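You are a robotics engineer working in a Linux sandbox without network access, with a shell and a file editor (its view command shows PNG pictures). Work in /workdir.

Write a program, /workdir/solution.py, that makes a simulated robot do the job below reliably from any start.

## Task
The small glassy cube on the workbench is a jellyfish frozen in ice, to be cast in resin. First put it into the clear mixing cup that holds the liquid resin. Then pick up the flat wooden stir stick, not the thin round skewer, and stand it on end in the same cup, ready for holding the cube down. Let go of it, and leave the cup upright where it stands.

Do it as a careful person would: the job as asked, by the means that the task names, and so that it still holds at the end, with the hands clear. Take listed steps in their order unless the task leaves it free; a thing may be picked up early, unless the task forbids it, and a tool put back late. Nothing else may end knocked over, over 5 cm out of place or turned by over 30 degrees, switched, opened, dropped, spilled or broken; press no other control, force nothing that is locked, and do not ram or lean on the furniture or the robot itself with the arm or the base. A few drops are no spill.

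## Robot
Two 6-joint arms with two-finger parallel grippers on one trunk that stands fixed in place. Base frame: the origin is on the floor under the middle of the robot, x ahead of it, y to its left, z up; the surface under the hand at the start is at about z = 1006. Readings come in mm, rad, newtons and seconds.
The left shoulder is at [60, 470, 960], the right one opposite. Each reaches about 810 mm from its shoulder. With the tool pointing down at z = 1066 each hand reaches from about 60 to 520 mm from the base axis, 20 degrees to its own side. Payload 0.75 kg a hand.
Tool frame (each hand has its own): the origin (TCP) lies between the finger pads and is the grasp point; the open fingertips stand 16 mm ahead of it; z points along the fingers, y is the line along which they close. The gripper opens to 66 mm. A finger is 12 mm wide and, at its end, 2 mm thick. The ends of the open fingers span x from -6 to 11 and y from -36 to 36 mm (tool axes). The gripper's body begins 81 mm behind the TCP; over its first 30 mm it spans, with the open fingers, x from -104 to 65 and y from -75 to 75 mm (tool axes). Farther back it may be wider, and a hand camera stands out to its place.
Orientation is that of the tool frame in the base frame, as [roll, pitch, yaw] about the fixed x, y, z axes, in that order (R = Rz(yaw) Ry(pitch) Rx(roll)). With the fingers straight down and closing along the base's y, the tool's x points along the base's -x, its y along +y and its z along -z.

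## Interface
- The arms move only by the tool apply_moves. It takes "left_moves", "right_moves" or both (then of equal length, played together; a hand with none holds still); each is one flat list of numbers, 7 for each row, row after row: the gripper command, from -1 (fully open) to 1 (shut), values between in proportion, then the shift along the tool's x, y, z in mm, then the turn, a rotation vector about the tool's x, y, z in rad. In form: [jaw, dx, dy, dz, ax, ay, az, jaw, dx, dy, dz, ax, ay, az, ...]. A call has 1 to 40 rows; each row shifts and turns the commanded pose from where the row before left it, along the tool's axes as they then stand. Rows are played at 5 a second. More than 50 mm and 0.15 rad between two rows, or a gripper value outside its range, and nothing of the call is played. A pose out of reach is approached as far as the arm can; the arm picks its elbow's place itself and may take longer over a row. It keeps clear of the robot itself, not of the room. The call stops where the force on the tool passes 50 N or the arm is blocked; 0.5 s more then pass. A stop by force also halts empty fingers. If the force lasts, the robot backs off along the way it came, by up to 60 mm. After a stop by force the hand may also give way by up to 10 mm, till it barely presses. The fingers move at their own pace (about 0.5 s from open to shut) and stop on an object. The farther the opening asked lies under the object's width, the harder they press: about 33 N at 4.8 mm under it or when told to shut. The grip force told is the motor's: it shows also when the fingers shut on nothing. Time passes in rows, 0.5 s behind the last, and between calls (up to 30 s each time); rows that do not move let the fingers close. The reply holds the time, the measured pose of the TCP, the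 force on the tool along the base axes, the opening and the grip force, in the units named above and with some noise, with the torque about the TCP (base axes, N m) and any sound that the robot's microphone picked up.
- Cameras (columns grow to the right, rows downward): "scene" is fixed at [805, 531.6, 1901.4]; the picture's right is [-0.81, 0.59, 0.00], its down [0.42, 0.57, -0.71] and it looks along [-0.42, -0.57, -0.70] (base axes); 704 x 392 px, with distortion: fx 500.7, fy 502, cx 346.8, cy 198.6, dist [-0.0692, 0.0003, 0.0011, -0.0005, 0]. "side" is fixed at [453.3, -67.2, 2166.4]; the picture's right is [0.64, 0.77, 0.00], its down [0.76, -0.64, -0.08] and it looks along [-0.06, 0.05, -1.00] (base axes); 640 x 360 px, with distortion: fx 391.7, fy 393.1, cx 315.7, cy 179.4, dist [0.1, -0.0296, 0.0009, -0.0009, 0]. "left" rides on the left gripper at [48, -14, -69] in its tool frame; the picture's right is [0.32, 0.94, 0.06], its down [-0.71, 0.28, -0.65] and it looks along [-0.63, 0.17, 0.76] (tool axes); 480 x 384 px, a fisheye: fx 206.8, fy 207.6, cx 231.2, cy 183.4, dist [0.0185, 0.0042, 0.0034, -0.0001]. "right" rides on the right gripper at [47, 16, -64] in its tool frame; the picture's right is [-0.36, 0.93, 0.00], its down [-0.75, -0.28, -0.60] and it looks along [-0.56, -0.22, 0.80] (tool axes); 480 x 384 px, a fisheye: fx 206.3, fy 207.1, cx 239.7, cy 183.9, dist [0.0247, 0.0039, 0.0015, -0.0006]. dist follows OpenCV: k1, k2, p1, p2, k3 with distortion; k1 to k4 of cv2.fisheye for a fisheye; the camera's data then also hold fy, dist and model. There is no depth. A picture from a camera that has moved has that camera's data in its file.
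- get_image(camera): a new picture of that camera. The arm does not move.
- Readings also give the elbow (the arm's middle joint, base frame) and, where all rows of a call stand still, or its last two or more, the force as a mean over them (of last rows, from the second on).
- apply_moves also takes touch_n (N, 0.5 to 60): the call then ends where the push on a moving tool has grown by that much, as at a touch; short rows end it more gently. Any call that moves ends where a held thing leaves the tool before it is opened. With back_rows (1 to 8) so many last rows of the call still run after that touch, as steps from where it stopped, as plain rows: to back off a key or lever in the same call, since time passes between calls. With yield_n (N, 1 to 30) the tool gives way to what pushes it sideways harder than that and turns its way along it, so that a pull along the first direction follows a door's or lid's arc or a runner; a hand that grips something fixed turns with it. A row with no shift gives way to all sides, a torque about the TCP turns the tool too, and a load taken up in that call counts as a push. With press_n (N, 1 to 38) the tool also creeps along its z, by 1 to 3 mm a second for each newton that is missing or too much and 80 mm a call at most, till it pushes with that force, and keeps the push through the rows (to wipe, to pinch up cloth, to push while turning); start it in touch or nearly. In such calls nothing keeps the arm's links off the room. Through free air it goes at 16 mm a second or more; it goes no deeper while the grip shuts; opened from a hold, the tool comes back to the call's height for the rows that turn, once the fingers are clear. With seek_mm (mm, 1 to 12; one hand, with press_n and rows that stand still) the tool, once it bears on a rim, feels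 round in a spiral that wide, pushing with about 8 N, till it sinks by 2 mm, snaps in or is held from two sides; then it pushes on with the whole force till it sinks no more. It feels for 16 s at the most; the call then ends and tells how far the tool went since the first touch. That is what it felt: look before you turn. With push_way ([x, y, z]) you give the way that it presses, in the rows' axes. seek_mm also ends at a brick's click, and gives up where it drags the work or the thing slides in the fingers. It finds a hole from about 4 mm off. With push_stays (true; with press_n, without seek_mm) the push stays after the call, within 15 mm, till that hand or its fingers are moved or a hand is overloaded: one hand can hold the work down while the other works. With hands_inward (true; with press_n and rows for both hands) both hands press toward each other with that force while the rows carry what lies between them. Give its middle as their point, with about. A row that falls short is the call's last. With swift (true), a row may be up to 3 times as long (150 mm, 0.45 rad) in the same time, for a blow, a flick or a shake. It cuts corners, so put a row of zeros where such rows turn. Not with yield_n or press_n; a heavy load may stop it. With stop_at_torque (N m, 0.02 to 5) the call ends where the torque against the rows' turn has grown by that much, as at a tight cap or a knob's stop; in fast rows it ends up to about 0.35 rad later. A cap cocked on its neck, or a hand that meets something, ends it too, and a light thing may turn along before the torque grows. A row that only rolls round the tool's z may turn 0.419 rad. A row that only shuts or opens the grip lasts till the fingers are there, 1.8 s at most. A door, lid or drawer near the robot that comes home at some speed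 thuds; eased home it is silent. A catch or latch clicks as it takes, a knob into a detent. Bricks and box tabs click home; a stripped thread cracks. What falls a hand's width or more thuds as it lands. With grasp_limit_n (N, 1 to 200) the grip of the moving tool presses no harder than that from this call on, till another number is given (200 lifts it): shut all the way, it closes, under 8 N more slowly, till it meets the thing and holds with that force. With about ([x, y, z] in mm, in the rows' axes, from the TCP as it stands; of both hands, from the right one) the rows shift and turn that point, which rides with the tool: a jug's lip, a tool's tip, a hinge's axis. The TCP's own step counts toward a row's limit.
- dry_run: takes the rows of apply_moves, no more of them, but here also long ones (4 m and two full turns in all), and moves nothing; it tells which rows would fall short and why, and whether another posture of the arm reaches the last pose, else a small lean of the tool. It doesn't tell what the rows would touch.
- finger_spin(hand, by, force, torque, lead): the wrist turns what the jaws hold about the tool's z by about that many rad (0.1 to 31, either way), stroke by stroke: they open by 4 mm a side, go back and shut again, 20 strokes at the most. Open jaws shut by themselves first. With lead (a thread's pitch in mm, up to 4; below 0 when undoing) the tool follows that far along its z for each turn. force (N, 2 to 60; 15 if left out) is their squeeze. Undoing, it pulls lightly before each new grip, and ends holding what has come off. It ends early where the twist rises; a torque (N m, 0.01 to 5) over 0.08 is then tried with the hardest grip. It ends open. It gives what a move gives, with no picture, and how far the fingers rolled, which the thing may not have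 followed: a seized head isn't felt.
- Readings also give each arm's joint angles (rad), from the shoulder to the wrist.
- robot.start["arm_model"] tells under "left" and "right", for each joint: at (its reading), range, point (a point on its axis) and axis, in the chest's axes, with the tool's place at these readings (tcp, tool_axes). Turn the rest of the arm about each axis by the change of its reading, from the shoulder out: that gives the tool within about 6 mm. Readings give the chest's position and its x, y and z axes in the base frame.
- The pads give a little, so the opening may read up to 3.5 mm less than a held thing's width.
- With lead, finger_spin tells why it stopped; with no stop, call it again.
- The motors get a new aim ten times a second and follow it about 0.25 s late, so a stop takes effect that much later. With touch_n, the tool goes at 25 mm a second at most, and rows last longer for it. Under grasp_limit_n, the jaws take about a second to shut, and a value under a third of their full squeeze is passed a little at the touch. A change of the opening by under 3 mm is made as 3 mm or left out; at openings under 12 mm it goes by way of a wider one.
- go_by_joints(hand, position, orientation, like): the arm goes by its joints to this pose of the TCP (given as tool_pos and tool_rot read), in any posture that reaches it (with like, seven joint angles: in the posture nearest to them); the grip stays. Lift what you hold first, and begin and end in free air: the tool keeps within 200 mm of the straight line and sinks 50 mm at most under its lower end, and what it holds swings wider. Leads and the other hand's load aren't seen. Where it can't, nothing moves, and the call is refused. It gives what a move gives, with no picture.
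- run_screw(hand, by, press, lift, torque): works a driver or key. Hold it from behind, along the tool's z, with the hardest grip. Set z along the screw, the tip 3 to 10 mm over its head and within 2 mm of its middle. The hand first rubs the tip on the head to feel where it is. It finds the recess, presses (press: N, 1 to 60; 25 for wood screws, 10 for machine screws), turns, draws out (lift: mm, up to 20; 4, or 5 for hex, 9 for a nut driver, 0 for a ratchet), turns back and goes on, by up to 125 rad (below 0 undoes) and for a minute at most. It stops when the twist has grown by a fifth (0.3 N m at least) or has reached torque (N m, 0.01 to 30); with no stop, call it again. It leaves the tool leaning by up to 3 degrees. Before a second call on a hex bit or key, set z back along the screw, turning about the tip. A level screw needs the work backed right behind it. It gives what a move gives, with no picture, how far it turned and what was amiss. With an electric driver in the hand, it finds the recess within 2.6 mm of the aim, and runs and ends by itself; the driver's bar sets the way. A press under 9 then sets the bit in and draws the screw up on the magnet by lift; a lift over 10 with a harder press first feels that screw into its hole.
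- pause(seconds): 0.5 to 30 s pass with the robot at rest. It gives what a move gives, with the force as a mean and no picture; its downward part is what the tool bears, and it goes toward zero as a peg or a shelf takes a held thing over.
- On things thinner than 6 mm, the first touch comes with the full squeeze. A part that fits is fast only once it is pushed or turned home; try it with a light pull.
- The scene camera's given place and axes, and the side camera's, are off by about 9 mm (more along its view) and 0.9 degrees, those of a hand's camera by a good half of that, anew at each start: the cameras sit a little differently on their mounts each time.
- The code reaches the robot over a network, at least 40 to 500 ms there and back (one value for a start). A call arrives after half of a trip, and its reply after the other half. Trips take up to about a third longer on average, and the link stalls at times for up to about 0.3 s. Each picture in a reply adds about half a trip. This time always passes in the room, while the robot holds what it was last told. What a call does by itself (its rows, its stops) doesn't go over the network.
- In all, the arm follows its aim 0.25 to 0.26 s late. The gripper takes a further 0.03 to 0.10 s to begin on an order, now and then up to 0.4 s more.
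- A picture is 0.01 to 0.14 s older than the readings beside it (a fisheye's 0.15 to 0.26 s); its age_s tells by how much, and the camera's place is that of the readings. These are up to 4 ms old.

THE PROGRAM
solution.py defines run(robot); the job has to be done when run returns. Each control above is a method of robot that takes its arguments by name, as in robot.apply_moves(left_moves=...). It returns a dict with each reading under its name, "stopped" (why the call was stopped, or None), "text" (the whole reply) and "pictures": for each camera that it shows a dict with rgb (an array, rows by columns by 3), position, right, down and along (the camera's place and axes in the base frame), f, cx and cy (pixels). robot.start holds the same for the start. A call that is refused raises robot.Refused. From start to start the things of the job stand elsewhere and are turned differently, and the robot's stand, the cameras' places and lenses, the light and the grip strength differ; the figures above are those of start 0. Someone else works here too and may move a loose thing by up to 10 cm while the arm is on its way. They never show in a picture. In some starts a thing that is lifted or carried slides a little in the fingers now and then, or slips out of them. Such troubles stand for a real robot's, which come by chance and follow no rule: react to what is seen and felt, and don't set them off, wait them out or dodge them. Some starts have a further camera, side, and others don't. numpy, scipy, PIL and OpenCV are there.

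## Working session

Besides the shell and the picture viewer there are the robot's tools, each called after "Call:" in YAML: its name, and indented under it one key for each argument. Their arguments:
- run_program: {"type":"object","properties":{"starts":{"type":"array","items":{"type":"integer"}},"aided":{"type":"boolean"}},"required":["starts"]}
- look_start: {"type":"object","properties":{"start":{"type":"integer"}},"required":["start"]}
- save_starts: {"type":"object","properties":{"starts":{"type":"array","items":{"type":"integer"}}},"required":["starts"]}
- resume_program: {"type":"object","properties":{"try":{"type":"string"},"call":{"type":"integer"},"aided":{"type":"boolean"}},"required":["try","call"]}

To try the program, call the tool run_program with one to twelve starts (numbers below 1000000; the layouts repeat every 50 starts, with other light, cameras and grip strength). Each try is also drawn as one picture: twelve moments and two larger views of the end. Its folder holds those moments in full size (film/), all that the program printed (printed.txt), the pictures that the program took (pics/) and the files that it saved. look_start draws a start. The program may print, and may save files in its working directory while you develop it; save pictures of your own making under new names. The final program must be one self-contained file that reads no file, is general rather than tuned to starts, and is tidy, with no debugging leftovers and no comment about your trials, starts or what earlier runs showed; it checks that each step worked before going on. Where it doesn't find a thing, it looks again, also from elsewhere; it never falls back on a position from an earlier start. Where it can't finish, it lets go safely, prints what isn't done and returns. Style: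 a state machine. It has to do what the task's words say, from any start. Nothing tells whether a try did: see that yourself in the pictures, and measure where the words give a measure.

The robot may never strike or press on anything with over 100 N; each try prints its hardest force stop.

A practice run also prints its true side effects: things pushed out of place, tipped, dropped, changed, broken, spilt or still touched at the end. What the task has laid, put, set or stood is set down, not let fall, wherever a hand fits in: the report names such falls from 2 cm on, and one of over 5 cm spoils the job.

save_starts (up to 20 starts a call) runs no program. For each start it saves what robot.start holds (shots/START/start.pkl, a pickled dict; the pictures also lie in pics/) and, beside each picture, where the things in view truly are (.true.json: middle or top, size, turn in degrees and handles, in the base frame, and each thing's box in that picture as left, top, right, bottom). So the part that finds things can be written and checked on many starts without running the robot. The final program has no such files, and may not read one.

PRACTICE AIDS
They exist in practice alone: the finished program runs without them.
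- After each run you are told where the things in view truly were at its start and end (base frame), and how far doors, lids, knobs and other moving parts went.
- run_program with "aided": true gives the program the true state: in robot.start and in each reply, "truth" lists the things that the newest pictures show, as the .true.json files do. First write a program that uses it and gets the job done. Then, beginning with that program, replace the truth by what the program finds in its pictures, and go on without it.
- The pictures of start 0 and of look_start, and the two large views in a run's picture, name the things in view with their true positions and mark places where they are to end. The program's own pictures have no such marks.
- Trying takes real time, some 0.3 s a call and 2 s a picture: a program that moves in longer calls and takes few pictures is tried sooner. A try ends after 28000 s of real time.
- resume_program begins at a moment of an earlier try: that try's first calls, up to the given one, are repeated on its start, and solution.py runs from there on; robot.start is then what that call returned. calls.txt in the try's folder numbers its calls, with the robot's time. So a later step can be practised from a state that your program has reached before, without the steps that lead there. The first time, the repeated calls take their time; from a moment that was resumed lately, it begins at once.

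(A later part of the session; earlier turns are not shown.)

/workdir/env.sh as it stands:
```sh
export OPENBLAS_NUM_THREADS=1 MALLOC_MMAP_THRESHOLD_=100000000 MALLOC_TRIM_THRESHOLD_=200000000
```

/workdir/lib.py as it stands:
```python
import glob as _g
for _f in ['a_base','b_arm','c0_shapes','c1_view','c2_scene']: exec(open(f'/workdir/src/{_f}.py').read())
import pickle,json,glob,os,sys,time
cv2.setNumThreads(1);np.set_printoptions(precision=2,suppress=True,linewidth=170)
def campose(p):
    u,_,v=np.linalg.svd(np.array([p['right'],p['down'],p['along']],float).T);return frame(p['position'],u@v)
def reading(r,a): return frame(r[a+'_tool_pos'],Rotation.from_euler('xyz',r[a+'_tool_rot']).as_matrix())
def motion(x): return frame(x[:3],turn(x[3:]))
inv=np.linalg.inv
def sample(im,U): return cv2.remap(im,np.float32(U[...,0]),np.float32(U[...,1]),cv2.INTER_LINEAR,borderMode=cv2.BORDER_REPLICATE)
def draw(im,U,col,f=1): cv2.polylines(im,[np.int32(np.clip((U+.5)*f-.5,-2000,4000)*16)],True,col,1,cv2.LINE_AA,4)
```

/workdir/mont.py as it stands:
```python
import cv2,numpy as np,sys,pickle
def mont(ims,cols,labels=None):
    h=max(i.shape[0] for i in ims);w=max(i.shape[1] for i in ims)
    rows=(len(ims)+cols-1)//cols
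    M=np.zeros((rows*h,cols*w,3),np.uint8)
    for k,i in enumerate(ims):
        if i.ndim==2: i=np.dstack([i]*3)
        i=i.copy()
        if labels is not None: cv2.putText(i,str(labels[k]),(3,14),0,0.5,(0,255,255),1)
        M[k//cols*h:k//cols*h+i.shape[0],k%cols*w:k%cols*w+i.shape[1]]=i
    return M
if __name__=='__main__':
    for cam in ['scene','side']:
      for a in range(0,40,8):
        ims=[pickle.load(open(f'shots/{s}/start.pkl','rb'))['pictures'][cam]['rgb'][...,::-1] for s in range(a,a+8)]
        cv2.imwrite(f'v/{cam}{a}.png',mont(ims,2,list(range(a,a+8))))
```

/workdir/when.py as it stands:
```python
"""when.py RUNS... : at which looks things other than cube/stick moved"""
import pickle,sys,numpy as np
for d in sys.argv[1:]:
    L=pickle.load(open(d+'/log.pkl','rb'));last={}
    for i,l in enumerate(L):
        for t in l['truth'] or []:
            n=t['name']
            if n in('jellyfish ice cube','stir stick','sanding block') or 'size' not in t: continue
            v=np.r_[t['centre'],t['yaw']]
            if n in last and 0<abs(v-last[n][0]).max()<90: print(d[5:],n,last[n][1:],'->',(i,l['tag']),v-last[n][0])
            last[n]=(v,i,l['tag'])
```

```bash
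cd /workdir && . ./env.sh && python when.py runs/041* && python vsweep.py runs/041* && for s in 632 782; do echo == $s; awk '/^SWEEP/{p=1} p' runs/041_start$s/out.txt | grep -v "^ *[0-9.]*/" | cut -c1-230 | head -60; done
```

```text
041_start484 stick tin (59, 'sweep') -> (60, 'sweep') [-3.  0.  0.  0.]
041_start584 stick tin (59, 'sweep') -> (60, 'sweep') [-3.  0.  0.  0.]
041_start632 stick tin (59, 'sweep') -> (60, 'sweep') [-37.  -4.   0.  -3.]
041_start632 stick tin (75, 'sweep') -> (76, 'sweep') [ 2. -4.  3.  1.]
041_start632 stick tin (79, 'sweep') -> (80, 'withdraw') [-5. -2. -3.  0.]
041_start632 stick tin (95, 'sweep') -> (96, 'sweep') [ 2. -3.  2.  0.]
041_start632 stick tin (99, 'sweep') -> (100, 'sweep') [  8.   4. -19. -20.]
041_start632 stick tin (100, 'sweep') -> (101, 'sweep') [-1.  0.  0.  0.]
041_start634 stick tin (59, 'sweep') -> (60, 'sweep') [-2.  0.  0.  0.]
041_start682 stick tin (45, 'sweep') -> (46, 'sweep') [-13.  -4.   0.  -1.]
041_start682 stick tin (60, 'grip') -> (61, 'lift') [-7. -5.  0.  2.]
041_start684 stick tin (45, 'sweep') -> (46, 'sweep') [-11.   0.   0.   2.]
041_start684 stick tin (60, 'grip') -> (61, 'lift') [-1.  0.  0. -1.]
041_start730 stick tin (79, 'grip') -> (80, 'lift') [-4. -1.  0.  0.]
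041_start732 stick tin (45, 'sweep') -> (46, 'sweep') [-3.  0.  0.  0.]
041_start732 stick tin (63, 'sweep') -> (64, 'sweep') [ 2. -7.  2. -2.]
041_start732 stick tin (81, 'sweep') -> (82, 'sweep') [-22.  -7.   0.   7.]
041_start732 stick tin (96, 'grip') -> (97, 'lift') [14. -9. -2.  4.]
041_start734 stick tin (59, 'sweep') -> (60, 'sweep') [-1.  0.  0.  0.]
041_start782 stick tin (59, 'sweep') -> (60, 'sweep') [-26.  -5.   0.   3.]
041_start782 mixing cup (79, 'sweep') -> (80, 'sweep') [1. 0. 0. 0.]
041_start782 mixing cup (83, 'sweep') -> (84, 'withdraw') [1. 0. 0. 0.]
041_start782 mixing cup (103, 'sweep') -> (104, 'sweep') [0. 1. 0. 0.]
041_start782 stick tin (107, 'sweep') -> (108, 'withdraw') [-2. -9.  0.  4.]
041_start782 mixing cup (127, 'sweep') -> (128, 'sweep') [7. 3. 0. 0.]
041_start782 stick tin (151, 'grip') -> (152, 'lift') [-1. -1.  0.  0.]
041_start784 stick tin (59, 'sweep') -> (60, 'sweep') [-6.  0.  0.  1.]
041_start784 stick tin (79, 'grip') -> (80, 'lift') [-1.  0.  0. -1.]
== 632
SWEEP 94 t 97.0 cpu 14.6
    sweep left tilt 34 at [ 76.6 -23.3   0.4] by [-47.   -0.8   0. ] x [ 0.5  0.9 -0.2] z [ 0.4 -0.4 -0.8]
    look 101 51 cup:+994.[-5.1  0.4 -5.2] stick:+7758[-4.6  1.  -4.3] tin:+9989[-4.4  1.3 -5.1]
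    look 107 55 cup:M+990.[-4.6  0.7 -5.6] stick:+7749[-4.3  1.2 -4.7] tin:+988.[-3.8  1.5 -5.4]
    look 118 59 cup:+990.[-4.4  0.8 -5.4] stick:+8749[-4.1  1.  -4.4] tin:M+8885[-3.6  1.9 -5. ]
    touched [-1.5 -0.6  4.5] 5.5
    look 142 63 cup:+992.[-4.5  1.  -5.1] stick:MMM+7758[-4.5  1.1 -4.2] tin:MMMM+9989[-3.1  0.7 -4.8]
CHOOSE 142 t 144.4 cpu 17.6
    grasp None
    look 148 67 cup:+9919[-4.9  1.2 -5. ] stick:+7753[-4.8  1.1 -4.1] tin:+9989[-3.3  0.9 -4.7]
    look 153 71 cup:+9919[-4.8  1.4 -5.1] stick:+7753[-4.8  1.2 -4.2] tin:+9989[-3.2  1.  -4.7]
    grasp None
SWEEP 153 t 153.2 cpu 19.0
    sweep left tilt 47 at [-87.  -23.1   1.4] by [-36.7   4.2   0. ] x [-0.1  0.9 -0.4] z [ 0.7 -0.2 -0.7]
    look 160 75 cup:+991.[-4.9  1.3 -5.3] stick:+775.[-4.6  1.1 -4.4] tin:+998.[-3.3  0.9 -4.9]
    look 166 79 cup:+99..[-4.5  1.2 -5.2] stick:+775.[-4.   1.  -4.4] tin:+.88.[-4.4  3.3 -7.9]
  > 170 ['stopped in row 1 (left hand): the force on the tool passed its limit at 50 N (the readings are from after the stop); the commanded pose is now the measured one']
SWEEP failed: stopped in row 1 (left hand): the force on the tool passed its limit at 50 N (the readings are from after the stop); the commanded pose is now the measured one
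RECOVER 170 t 170.4 cpu 20.3
SURVEY 171 t 171.5 cpu 20.3
WITHDRAW 171 t 171.5 cpu 20.3
    sidestep [-13.5  -6.6   0. ] [0.  0.  2.3] gap 10.8 17.1
    look 180 83 cup:+9919[-5.5  1.4 -4.5] stick:+7755[-4.9  1.5 -3.8] tin:+9989[-2.9  2.3 -4.3]
CHOOSE 180 t 182.1 cpu 20.9
    grasp None
    look 186 87 cup:+9918[-5.   1.6 -4.4] stick:+7753[-4.8  1.4 -3.7] tin:+9989[-3.3  1.6 -4.1]
    look 191 91 cup:+9918[-4.9  1.7 -4.3] stick:+7753[-4.7  1.3 -3.6] tin:+9989[-3.4  1.5 -4. ]
    grasp None
SWEEP 191 t 190.3 cpu 22.3
    sweep left tilt 49 at [-77.1 -23.1   0.8] by [-47.    5.3   0. ] x [-0.   1.  -0.2] z [ 0.8 -0.1 -0.7]
    look 198 95 cup:+991.[-4.9  1.5 -4.5] stick:+7759[-4.5  1.2 -3.7] tin:+998.[-3.3  1.2 -4.1]
    look 205 99 cup:+99..[-4.6  1.3 -4.4] stick:+7769[-3.9  1.  -3.7] tin:+.88.[-4.4  2.8 -6. ]
    look 216 103 cup:+99..[-4.5  1.3 -4.4] stick:+7719[-4.   1.1 -3.7] tin:-231.
    touched [ 2.8 -0.2  1.5] 2.8
    sidestep [ -1.  -15.8   0. ] [0.  0.  4.6] gap -2.8 18.1
    look 230 107 cup:+994.[-4.5  1.3 -4.4] stick:MM+773.[-3.1  2.1 -3.6] tin:-233.
CHOOSE 230 t 233.0 cpu 24.6
    grasp None
    look 236 111 cup:+9949[-4.7  1.3 -4.4] stick:+7737[-3.5  2.  -3.7] tin:-2331
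    look 241 115 cup:+9949[-4.8  1.4 -4.4] stick:+7737[-3.5  2.  -3.7] tin:-2331
    grasp None
SWEEP 241 t 241.2 cpu 26.3
    sweep left tilt 27 at [ 87.1 -23.    0.2] by [-36.7   4.    0. ] x [ 0.6  0.8 -0.2] z [ 0.2 -0.4 -0.9]
    look 248 119 cup:+995.[-4.7  1.4 -4.5] stick:+7738[-3.3  2.  -3.6] tin:-2333
    look 254 123 cup:+993.[-4.5  1.4 -4.5] stick:+7739[-3.   1.8 -3.7] tin:-233.
    look 261 127 cup:+99..[-4.4  1.4 -4. ] stick:+7739[-3.   1.9 -3.2] tin:M+5372[ -6.5 -16.1  13.5]
    touched [ 0.8 -0.5  1.3] -1.8
    look 273 131 cup:+994.[-4.7  1.4 -3.8] stick:MMM+7728[-3.9  1.  -2.9] tin:+535.[ -5.9 -16.8  13.8]
CHOOSE 273 t 272.3 cpu 29.7
    grasp ('left', 16, 'tilt', 30, array([ 574.7,  270.9, 1026.8]), 'changed', None, 'tip', array([ -70.4,   28.7, -148.7]), 'skew', -20.5)
APPROACH 273 t 272.3 cpu 30.0
    look 280 135 cup:+894.[-4.9  0.5 -5. ] stick:M+7727[-2.6 -4.5 -4. ] tin:M+4447[ 4.3 24.6 11.2]
    grasp ('left', 18, 'tilt', 30, array([ 575.9,  270.4, 1025.8]), 'changed', 1.9, 'tip', array([ -85.4,    2. , -155.5]), 'skew', 11.8)
    look 287 139 cup:+994.[-4.8 -0.4 -3.3] stick:+7728[-3.  -1.5 -2.3] tin:M+4465[ 2.3 19.  12. ]
    grasp ('left', 19, 'tilt', 30, array([ 575.8,  268.6, 1027.5]), 'changed', 2.6, 'tip', array([-32.8,   1.5, -58.9]), 'skew', 2.7)
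    look 295 143 cup:+893.[-4.7 -0.6 -3.2] stick:+7729[-3.4 -0.7 -2.2] tin:+4474[ 1.8 20.  12.1]
    grasp ('left', 18, 'tilt', 30, array([ 575.2,  269.2, 1027.6]), 'changed', 1.1, 'tip', array([-14.4,   0.2, -22.2]), 'skew', -0.3)
GRIP 295 t 291.0 cpu 33.3
    touched [-0.8  0.6  0.5] 5.9
    look 316 147 cup:+992.[-4.5 -1.1 -2.6] stick:+7719[-4.6  0.7 -1.6] tin:M+4464[ 5.  20.  12.5]
== 782
SWEEP 89 t 86.6 cpu 14.0
    sweep left tilt 34 at [ 77.7 -23.2   0.4] by [-47.5  -0.6   0. ] x [ 0.5  0.9 -0.2] z [ 0.4 -0.4 -0.8]
    look 96 51 cup:+993.[-5.1 -1.  -0.3] stick:+8738[-5.4 -0.4  1.2] tin:+9.89[-5.1  1.7  0.3]
    look 102 55 cup:+991.[-5.  -0.6 -0.8] stick:+8739[-5.5 -0.1  0.7] tin:+858.[-5.2  2.2 -0.2]
    look 111 59 cup:+991.[-5.  -0.5 -1.1] stick:+7639[-5.4  0.3  0.4] tin:+988.[-5.5  1.9 -0.5]
    touched [-1.7  0.3  7. ] 2.9
    look 137 63 cup:+992.[-5.  -0.5 -1.1] stick:MMM+8839[-5.1  0.2  0.5] tin:MMM+9.89[-4.4  1.1 -0.3]
CHOOSE 137 t 130.9 cpu 16.9
    grasp None
    look 144 67 cup:+9929[-5.1 -0.7 -1.2] stick:+8836[-5.2 -0.2 -0.1] tin:+9.89[-4.   1.2 -0.8]
    look 149 71 cup:+9939[-5.2 -0.8 -1.2] stick:+8836[-5.2 -0.2 -0.2] tin:+9.89[-4.   1.3 -0.8]
    grasp None
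SWEEP 149 t 141.3 cpu 18.4
    sweep left tilt 26 at [ 77.7 -23.   -0.7] by [-47.4   2.6   0. ] x [ 0.5  0.9 -0. ] z [ 0.4 -0.2 -0.9]
    look 156 75 cup:+993.[-4.7 -1.1 -1.4] stick:+8739[-4.5  0.2 -0.5] tin:+968.[-4.2  1.8 -1. ]
    look 162 79 cup:+990.[-4.6 -0.7 -1.4] stick:+8739[-4.6  0.4 -0.5] tin:+988.[-4.3  1.7 -1. ]
    look 168 83 cup:+990.[-4.7  0.  -1.7] stick:+8639[-4.3  0.6 -0.7] tin:+988.[-4.4  1.7 -1.3]
SWEEP failed: the left hand does not feel the bench where it should be
RECOVER 169 t 158.9 cpu 20.4
SURVEY 170 t 160.0 cpu 20.4
WITHDRAW 170 t 160.0 cpu 20.4
    sidestep [0. 0. 0.] [-0.  -0.   2.3] gap 5.6 8.0
    sidestep [ -7.4 -13.    0. ] [0. 0. 0.] gap 4.1 17.8
    look 181 87 cup:+9929[-5.1  0.9 -1.6] stick:+8735[-4.5  1.  -0.7] tin:+9889[-4.4  2.1 -1.1]
CHOOSE 181 t 174.4 cpu 21.0
    grasp None
    look 187 91 cup:+9939[-5.   1.1 -1.4] stick:+8835[-4.4  0.8 -0.5] tin:+9.89[-4.1  1.8 -0.9]
    look 192 95 cup:+9939[-5.   1.1 -1.4] stick:+8835[-4.3  0.8 -0.5] tin:+9.89[-3.9  1.8 -0.8]
    grasp None
SWEEP 192 t 182.1 cpu 22.4
    sweep left tilt 26 at [ 77.8 -23.   -0.7] by [-47.5   2.5   0. ] x [ 0.5  0.9 -0. ] z [ 0.4 -0.2 -0.9]
    look 199 99 cup:+993.[-4.7  0.6 -1.5] stick:+8739[-4.1  0.8 -0.6] tin:+968.[-3.7  2.2 -1. ]
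    look 205 103 cup:+990.[-4.5  1.  -1.5] stick:+8639[-4.2  1.2 -0.6] tin:+988.[-3.8  2.2 -0.9]
    look 215 107 cup:+990.[-3.9  0.2 -1.6] stick:+8639[-4.   1.  -0.6] tin:+888.[-3.7  2.1 -1.1]
SWEEP failed: the left hand does not feel the bench where it should be
RECOVER 227 t 212.6 cpu 24.2
SURVEY 228 t 213.7 cpu 24.2
WITHDRAW 228 t 213.7 cpu 24.2
    sidestep [-11.5 -10.8   0. ] [-0.   0.  -4.6] gap 5.1 9.0
    look 240 111 cup:+9929[-4.   0.9 -1.2] stick:MM+8735[-4.1  2.2 -0.4] tin:MM+9889[-3.9  2.2 -0.8]
CHOOSE 240 t 228.5 cpu 24.9
    grasp None
    look 246 115 cup:+9939[-4.   1.3 -0.9] stick:+8835[-3.9  2.1 -0. ] tin:+9.89[-3.6  2.2 -0.6]
    look 251 119 cup:+9929[-3.9  1.5 -0.6] stick:+8835[-3.7  2.3  0.4] tin:+9.89[-3.4  2.5 -0.3]
    grasp None
SWEEP 251 t 236.4 cpu 26.4
    sweep left tilt 31 at [ 77.8 -23.    0.3] by [-47.5   2.8   0. ] x [ 0.5  0.8 -0.2] z [ 0.3 -0.4 -0.9]
    look 258 123 cup:+993.[-3.5  1.6 -0.3] stick:+8639[-3.5  2.3  0.6] tin:+9789[-2.6  2.7 -0.1]
    look 264 127 cup:+991.[-3.5  1.6 -0.3] stick:+8639[-3.5  2.7  0.7] tin:+988.[-3.1  3.1 -0.1]
    look 273 131 cup:MM+991.[-4.2  1.9 -0.1] stick:+8639[-3.5  2.9  0.9] tin:+988.[-3.3  3.4 -0.1]
    touched [-0.1  0.5 -0.7] 6.2
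    look 295 135 cup:+992.[-4.4  1.8 -0.2] stick:MMM+8628[-4.1  2.9  0.8] tin:+9889[-3.6  3.1 -0.2]
CHOOSE 295 t 277.3 cpu 29.5
    grasp ('left', 16, 'tilt', 30, array([ 586.8,  304.8, 1030.6]), 'changed', None, 'tip', array([ -87.6,   27.9, -143.3]), 'skew', -29.2)
APPROACH 295 t 277.3 cpu 29.8
    look 302 139 cup:+992.[-4.5  1.8 -0.2] stick:+8728[-3.9  3.3  0.7] tin:+9889[-3.6  3.3 -0. ]
    grasp ('left', 17, 'tilt', 30, array([ 587. ,  305.2, 1030.5]), 'changed', 0.5, 'tip', array([ -84.7,    6.2, -138. ]), 'skew', 7.9)
    look 308 143 cup:+990.[-4.3  2.2 -0.6] stick:+8629[-4.   3.8  0.3] tin:+9889[-3.7  3.8 -0.5]
    grasp ('left', 18, 'tilt', 30, array([ 587.1,  305.6, 1030. ]), 'changed', 0.8, 'tip', array([-34.1,   0.6, -59.5]), 'skew', 0.3)
    look 316 147 cup:+991.[-4.2  2.4 -0.7] stick:+8629[-3.8  3.9  0.1] tin:+988.[-3.9  3.8 -0.8]
```

View /workdir/v/a.png

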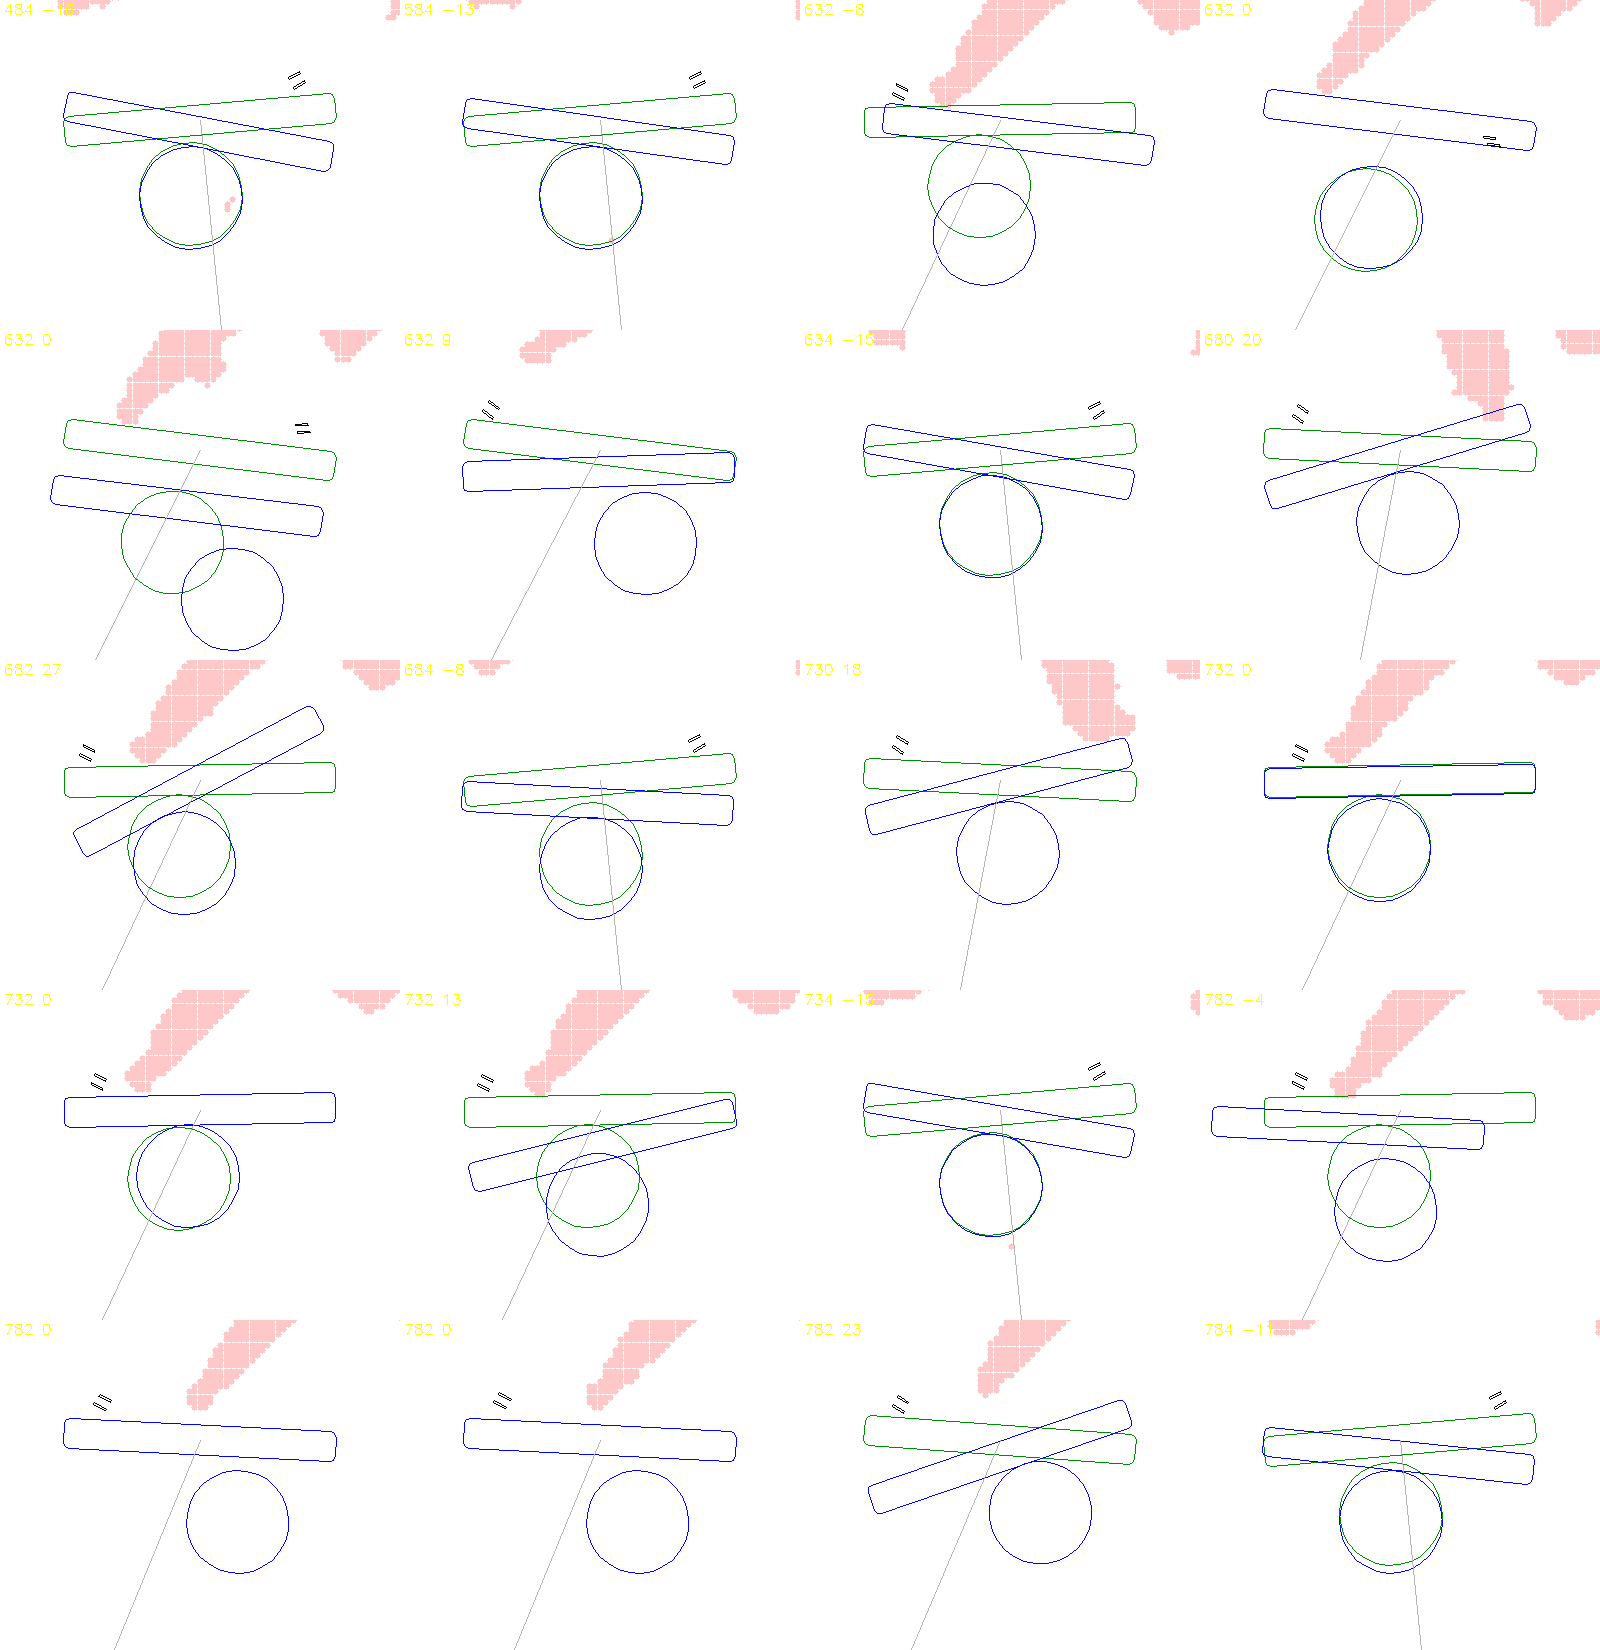

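```bash
cd /workdir && . ./env.sh && cat vlog.py; cat mont.py; sed -n 1,40p lib.py; for s in 041_start732 041_start682 038_start482 038_start532 038_start582; do echo == $s; awk '/^SWEEP/{p=1} /^APPROACH/{p=0} p' runs/$s/out.txt | grep -E "sweep|touched|failed" | cut -c1-230; done
```

```text
import sys,pickle,cv2
from mont import mont
def load(d):
    L=pickle.load(open(d+'/log.pkl','rb'))
    for l in L:
        if 'jpg' in l['pic']: l['pic']['rgb']=cv2.imdecode(l['pic']['jpg'],1)
    return L
if __name__=='__main__':
    L=load(sys.argv[1])
    cams=sys.argv[2].split(',')
    I=[(i,l) for i,l in enumerate(L) if l['cam'] in cams or cams==['all']]
    if len(sys.argv)>3: I=I[slice(*[int(x) if x else None for x in sys.argv[3].split(':')])]
    f=float(sys.argv[4]) if len(sys.argv)>4 else .75
    cv2.imwrite('v/log.png',mont([cv2.resize(l['pic']['rgb'][...,::-1],None,fx=f*480/l['pic']['rgb'].shape[1],fy=f*480/l['pic']['rgb'].shape[1],interpolation=cv2.INTER_AREA) for i,l in I],int(3.01/f),[f"{i} {l['tag']}" for i,l in I]))
import cv2,numpy as np,sys,pickle
def mont(ims,cols,labels=None):
    h=max(i.shape[0] for i in ims);w=max(i.shape[1] for i in ims)
    rows=(len(ims)+cols-1)//cols
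    M=np.zeros((rows*h,cols*w,3),np.uint8)
    for k,i in enumerate(ims):
        if i.ndim==2: i=np.dstack([i]*3)
        i=i.copy()
        if labels is not None: cv2.putText(i,str(labels[k]),(3,14),0,0.5,(0,255,255),1)
        M[k//cols*h:k//cols*h+i.shape[0],k%cols*w:k%cols*w+i.shape[1]]=i
    return M
if __name__=='__main__':
    for cam in ['scene','side']:
      for a in range(0,40,8):
        ims=[pickle.load(open(f'shots/{s}/start.pkl','rb'))['pictures'][cam]['rgb'][...,::-1] for s in range(a,a+8)]
        cv2.imwrite(f'v/{cam}{a}.png',mont(ims,2,list(range(a,a+8))))
import glob as _g
for _f in ['a_base','b_arm','c0_shapes','c1_view','c2_scene']: exec(open(f'/workdir/src/{_f}.py').read())
import pickle,json,glob,os,sys,time
cv2.setNumThreads(1);np.set_printoptions(precision=2,suppress=True,linewidth=170)
def campose(p):
    u,_,v=np.linalg.svd(np.array([p['right'],p['down'],p['along']],float).T);return frame(p['position'],u@v)
def reading(r,a): return frame(r[a+'_tool_pos'],Rotation.from_euler('xyz',r[a+'_tool_rot']).as_matrix())
def motion(x): return frame(x[:3],turn(x[3:]))
inv=np.linalg.inv
def sample(im,U): return cv2.remap(im,np.float32(U[...,0]),np.float32(U[...,1]),cv2.INTER_LINEAR,borderMode=cv2.BORDER_REPLICATE)
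def draw(im,U,col,f=1): cv2.polylines(im,[np.int32(np.clip((U+.5)*f-.5,-2000,4000)*16)],True,col,1,cv2.LINE_AA,4)
== 041_start732
    sweep left tilt 34 at [ 76.9 -23.2   0.4] by [-47.1  -1.2   0. ] x [ 0.5  0.9 -0.2] z [ 0.4 -0.4 -0.8]
    touched [-0.3 -0.5  7.7] 6.9
    sweep left tilt 34 at [ 77.2 -23.2   0.4] by [-47.3  -1.4   0. ] x [ 0.5  0.9 -0.2] z [ 0.4 -0.4 -0.8]
    touched [-0.8 -1.2  8.4] 5.0
    sweep left tilt 34 at [ 87.3 -23.1   0.3] by [-52.1  -1.5   0. ] x [ 0.5  0.9 -0.2] z [ 0.4 -0.4 -0.8]
    touched [-0.3 -0.4  0.5] 6.1
== 041_start682
    sweep left tilt 34 at [ 87.9 -23.2   0.3] by [-52.4  -1.    0. ] x [ 0.5  0.9 -0.2] z [ 0.4 -0.4 -0.8]
    touched [-0.3  1.5  1.6] -1.1
== 038_start482
    touched [-0.6 -0.4  7.6] 5.3
== 038_start532
    touched [0.1 0.2 0.7] -2.0
== 038_start582
    touched [-1.4  1.5  2.2] 4.7
```

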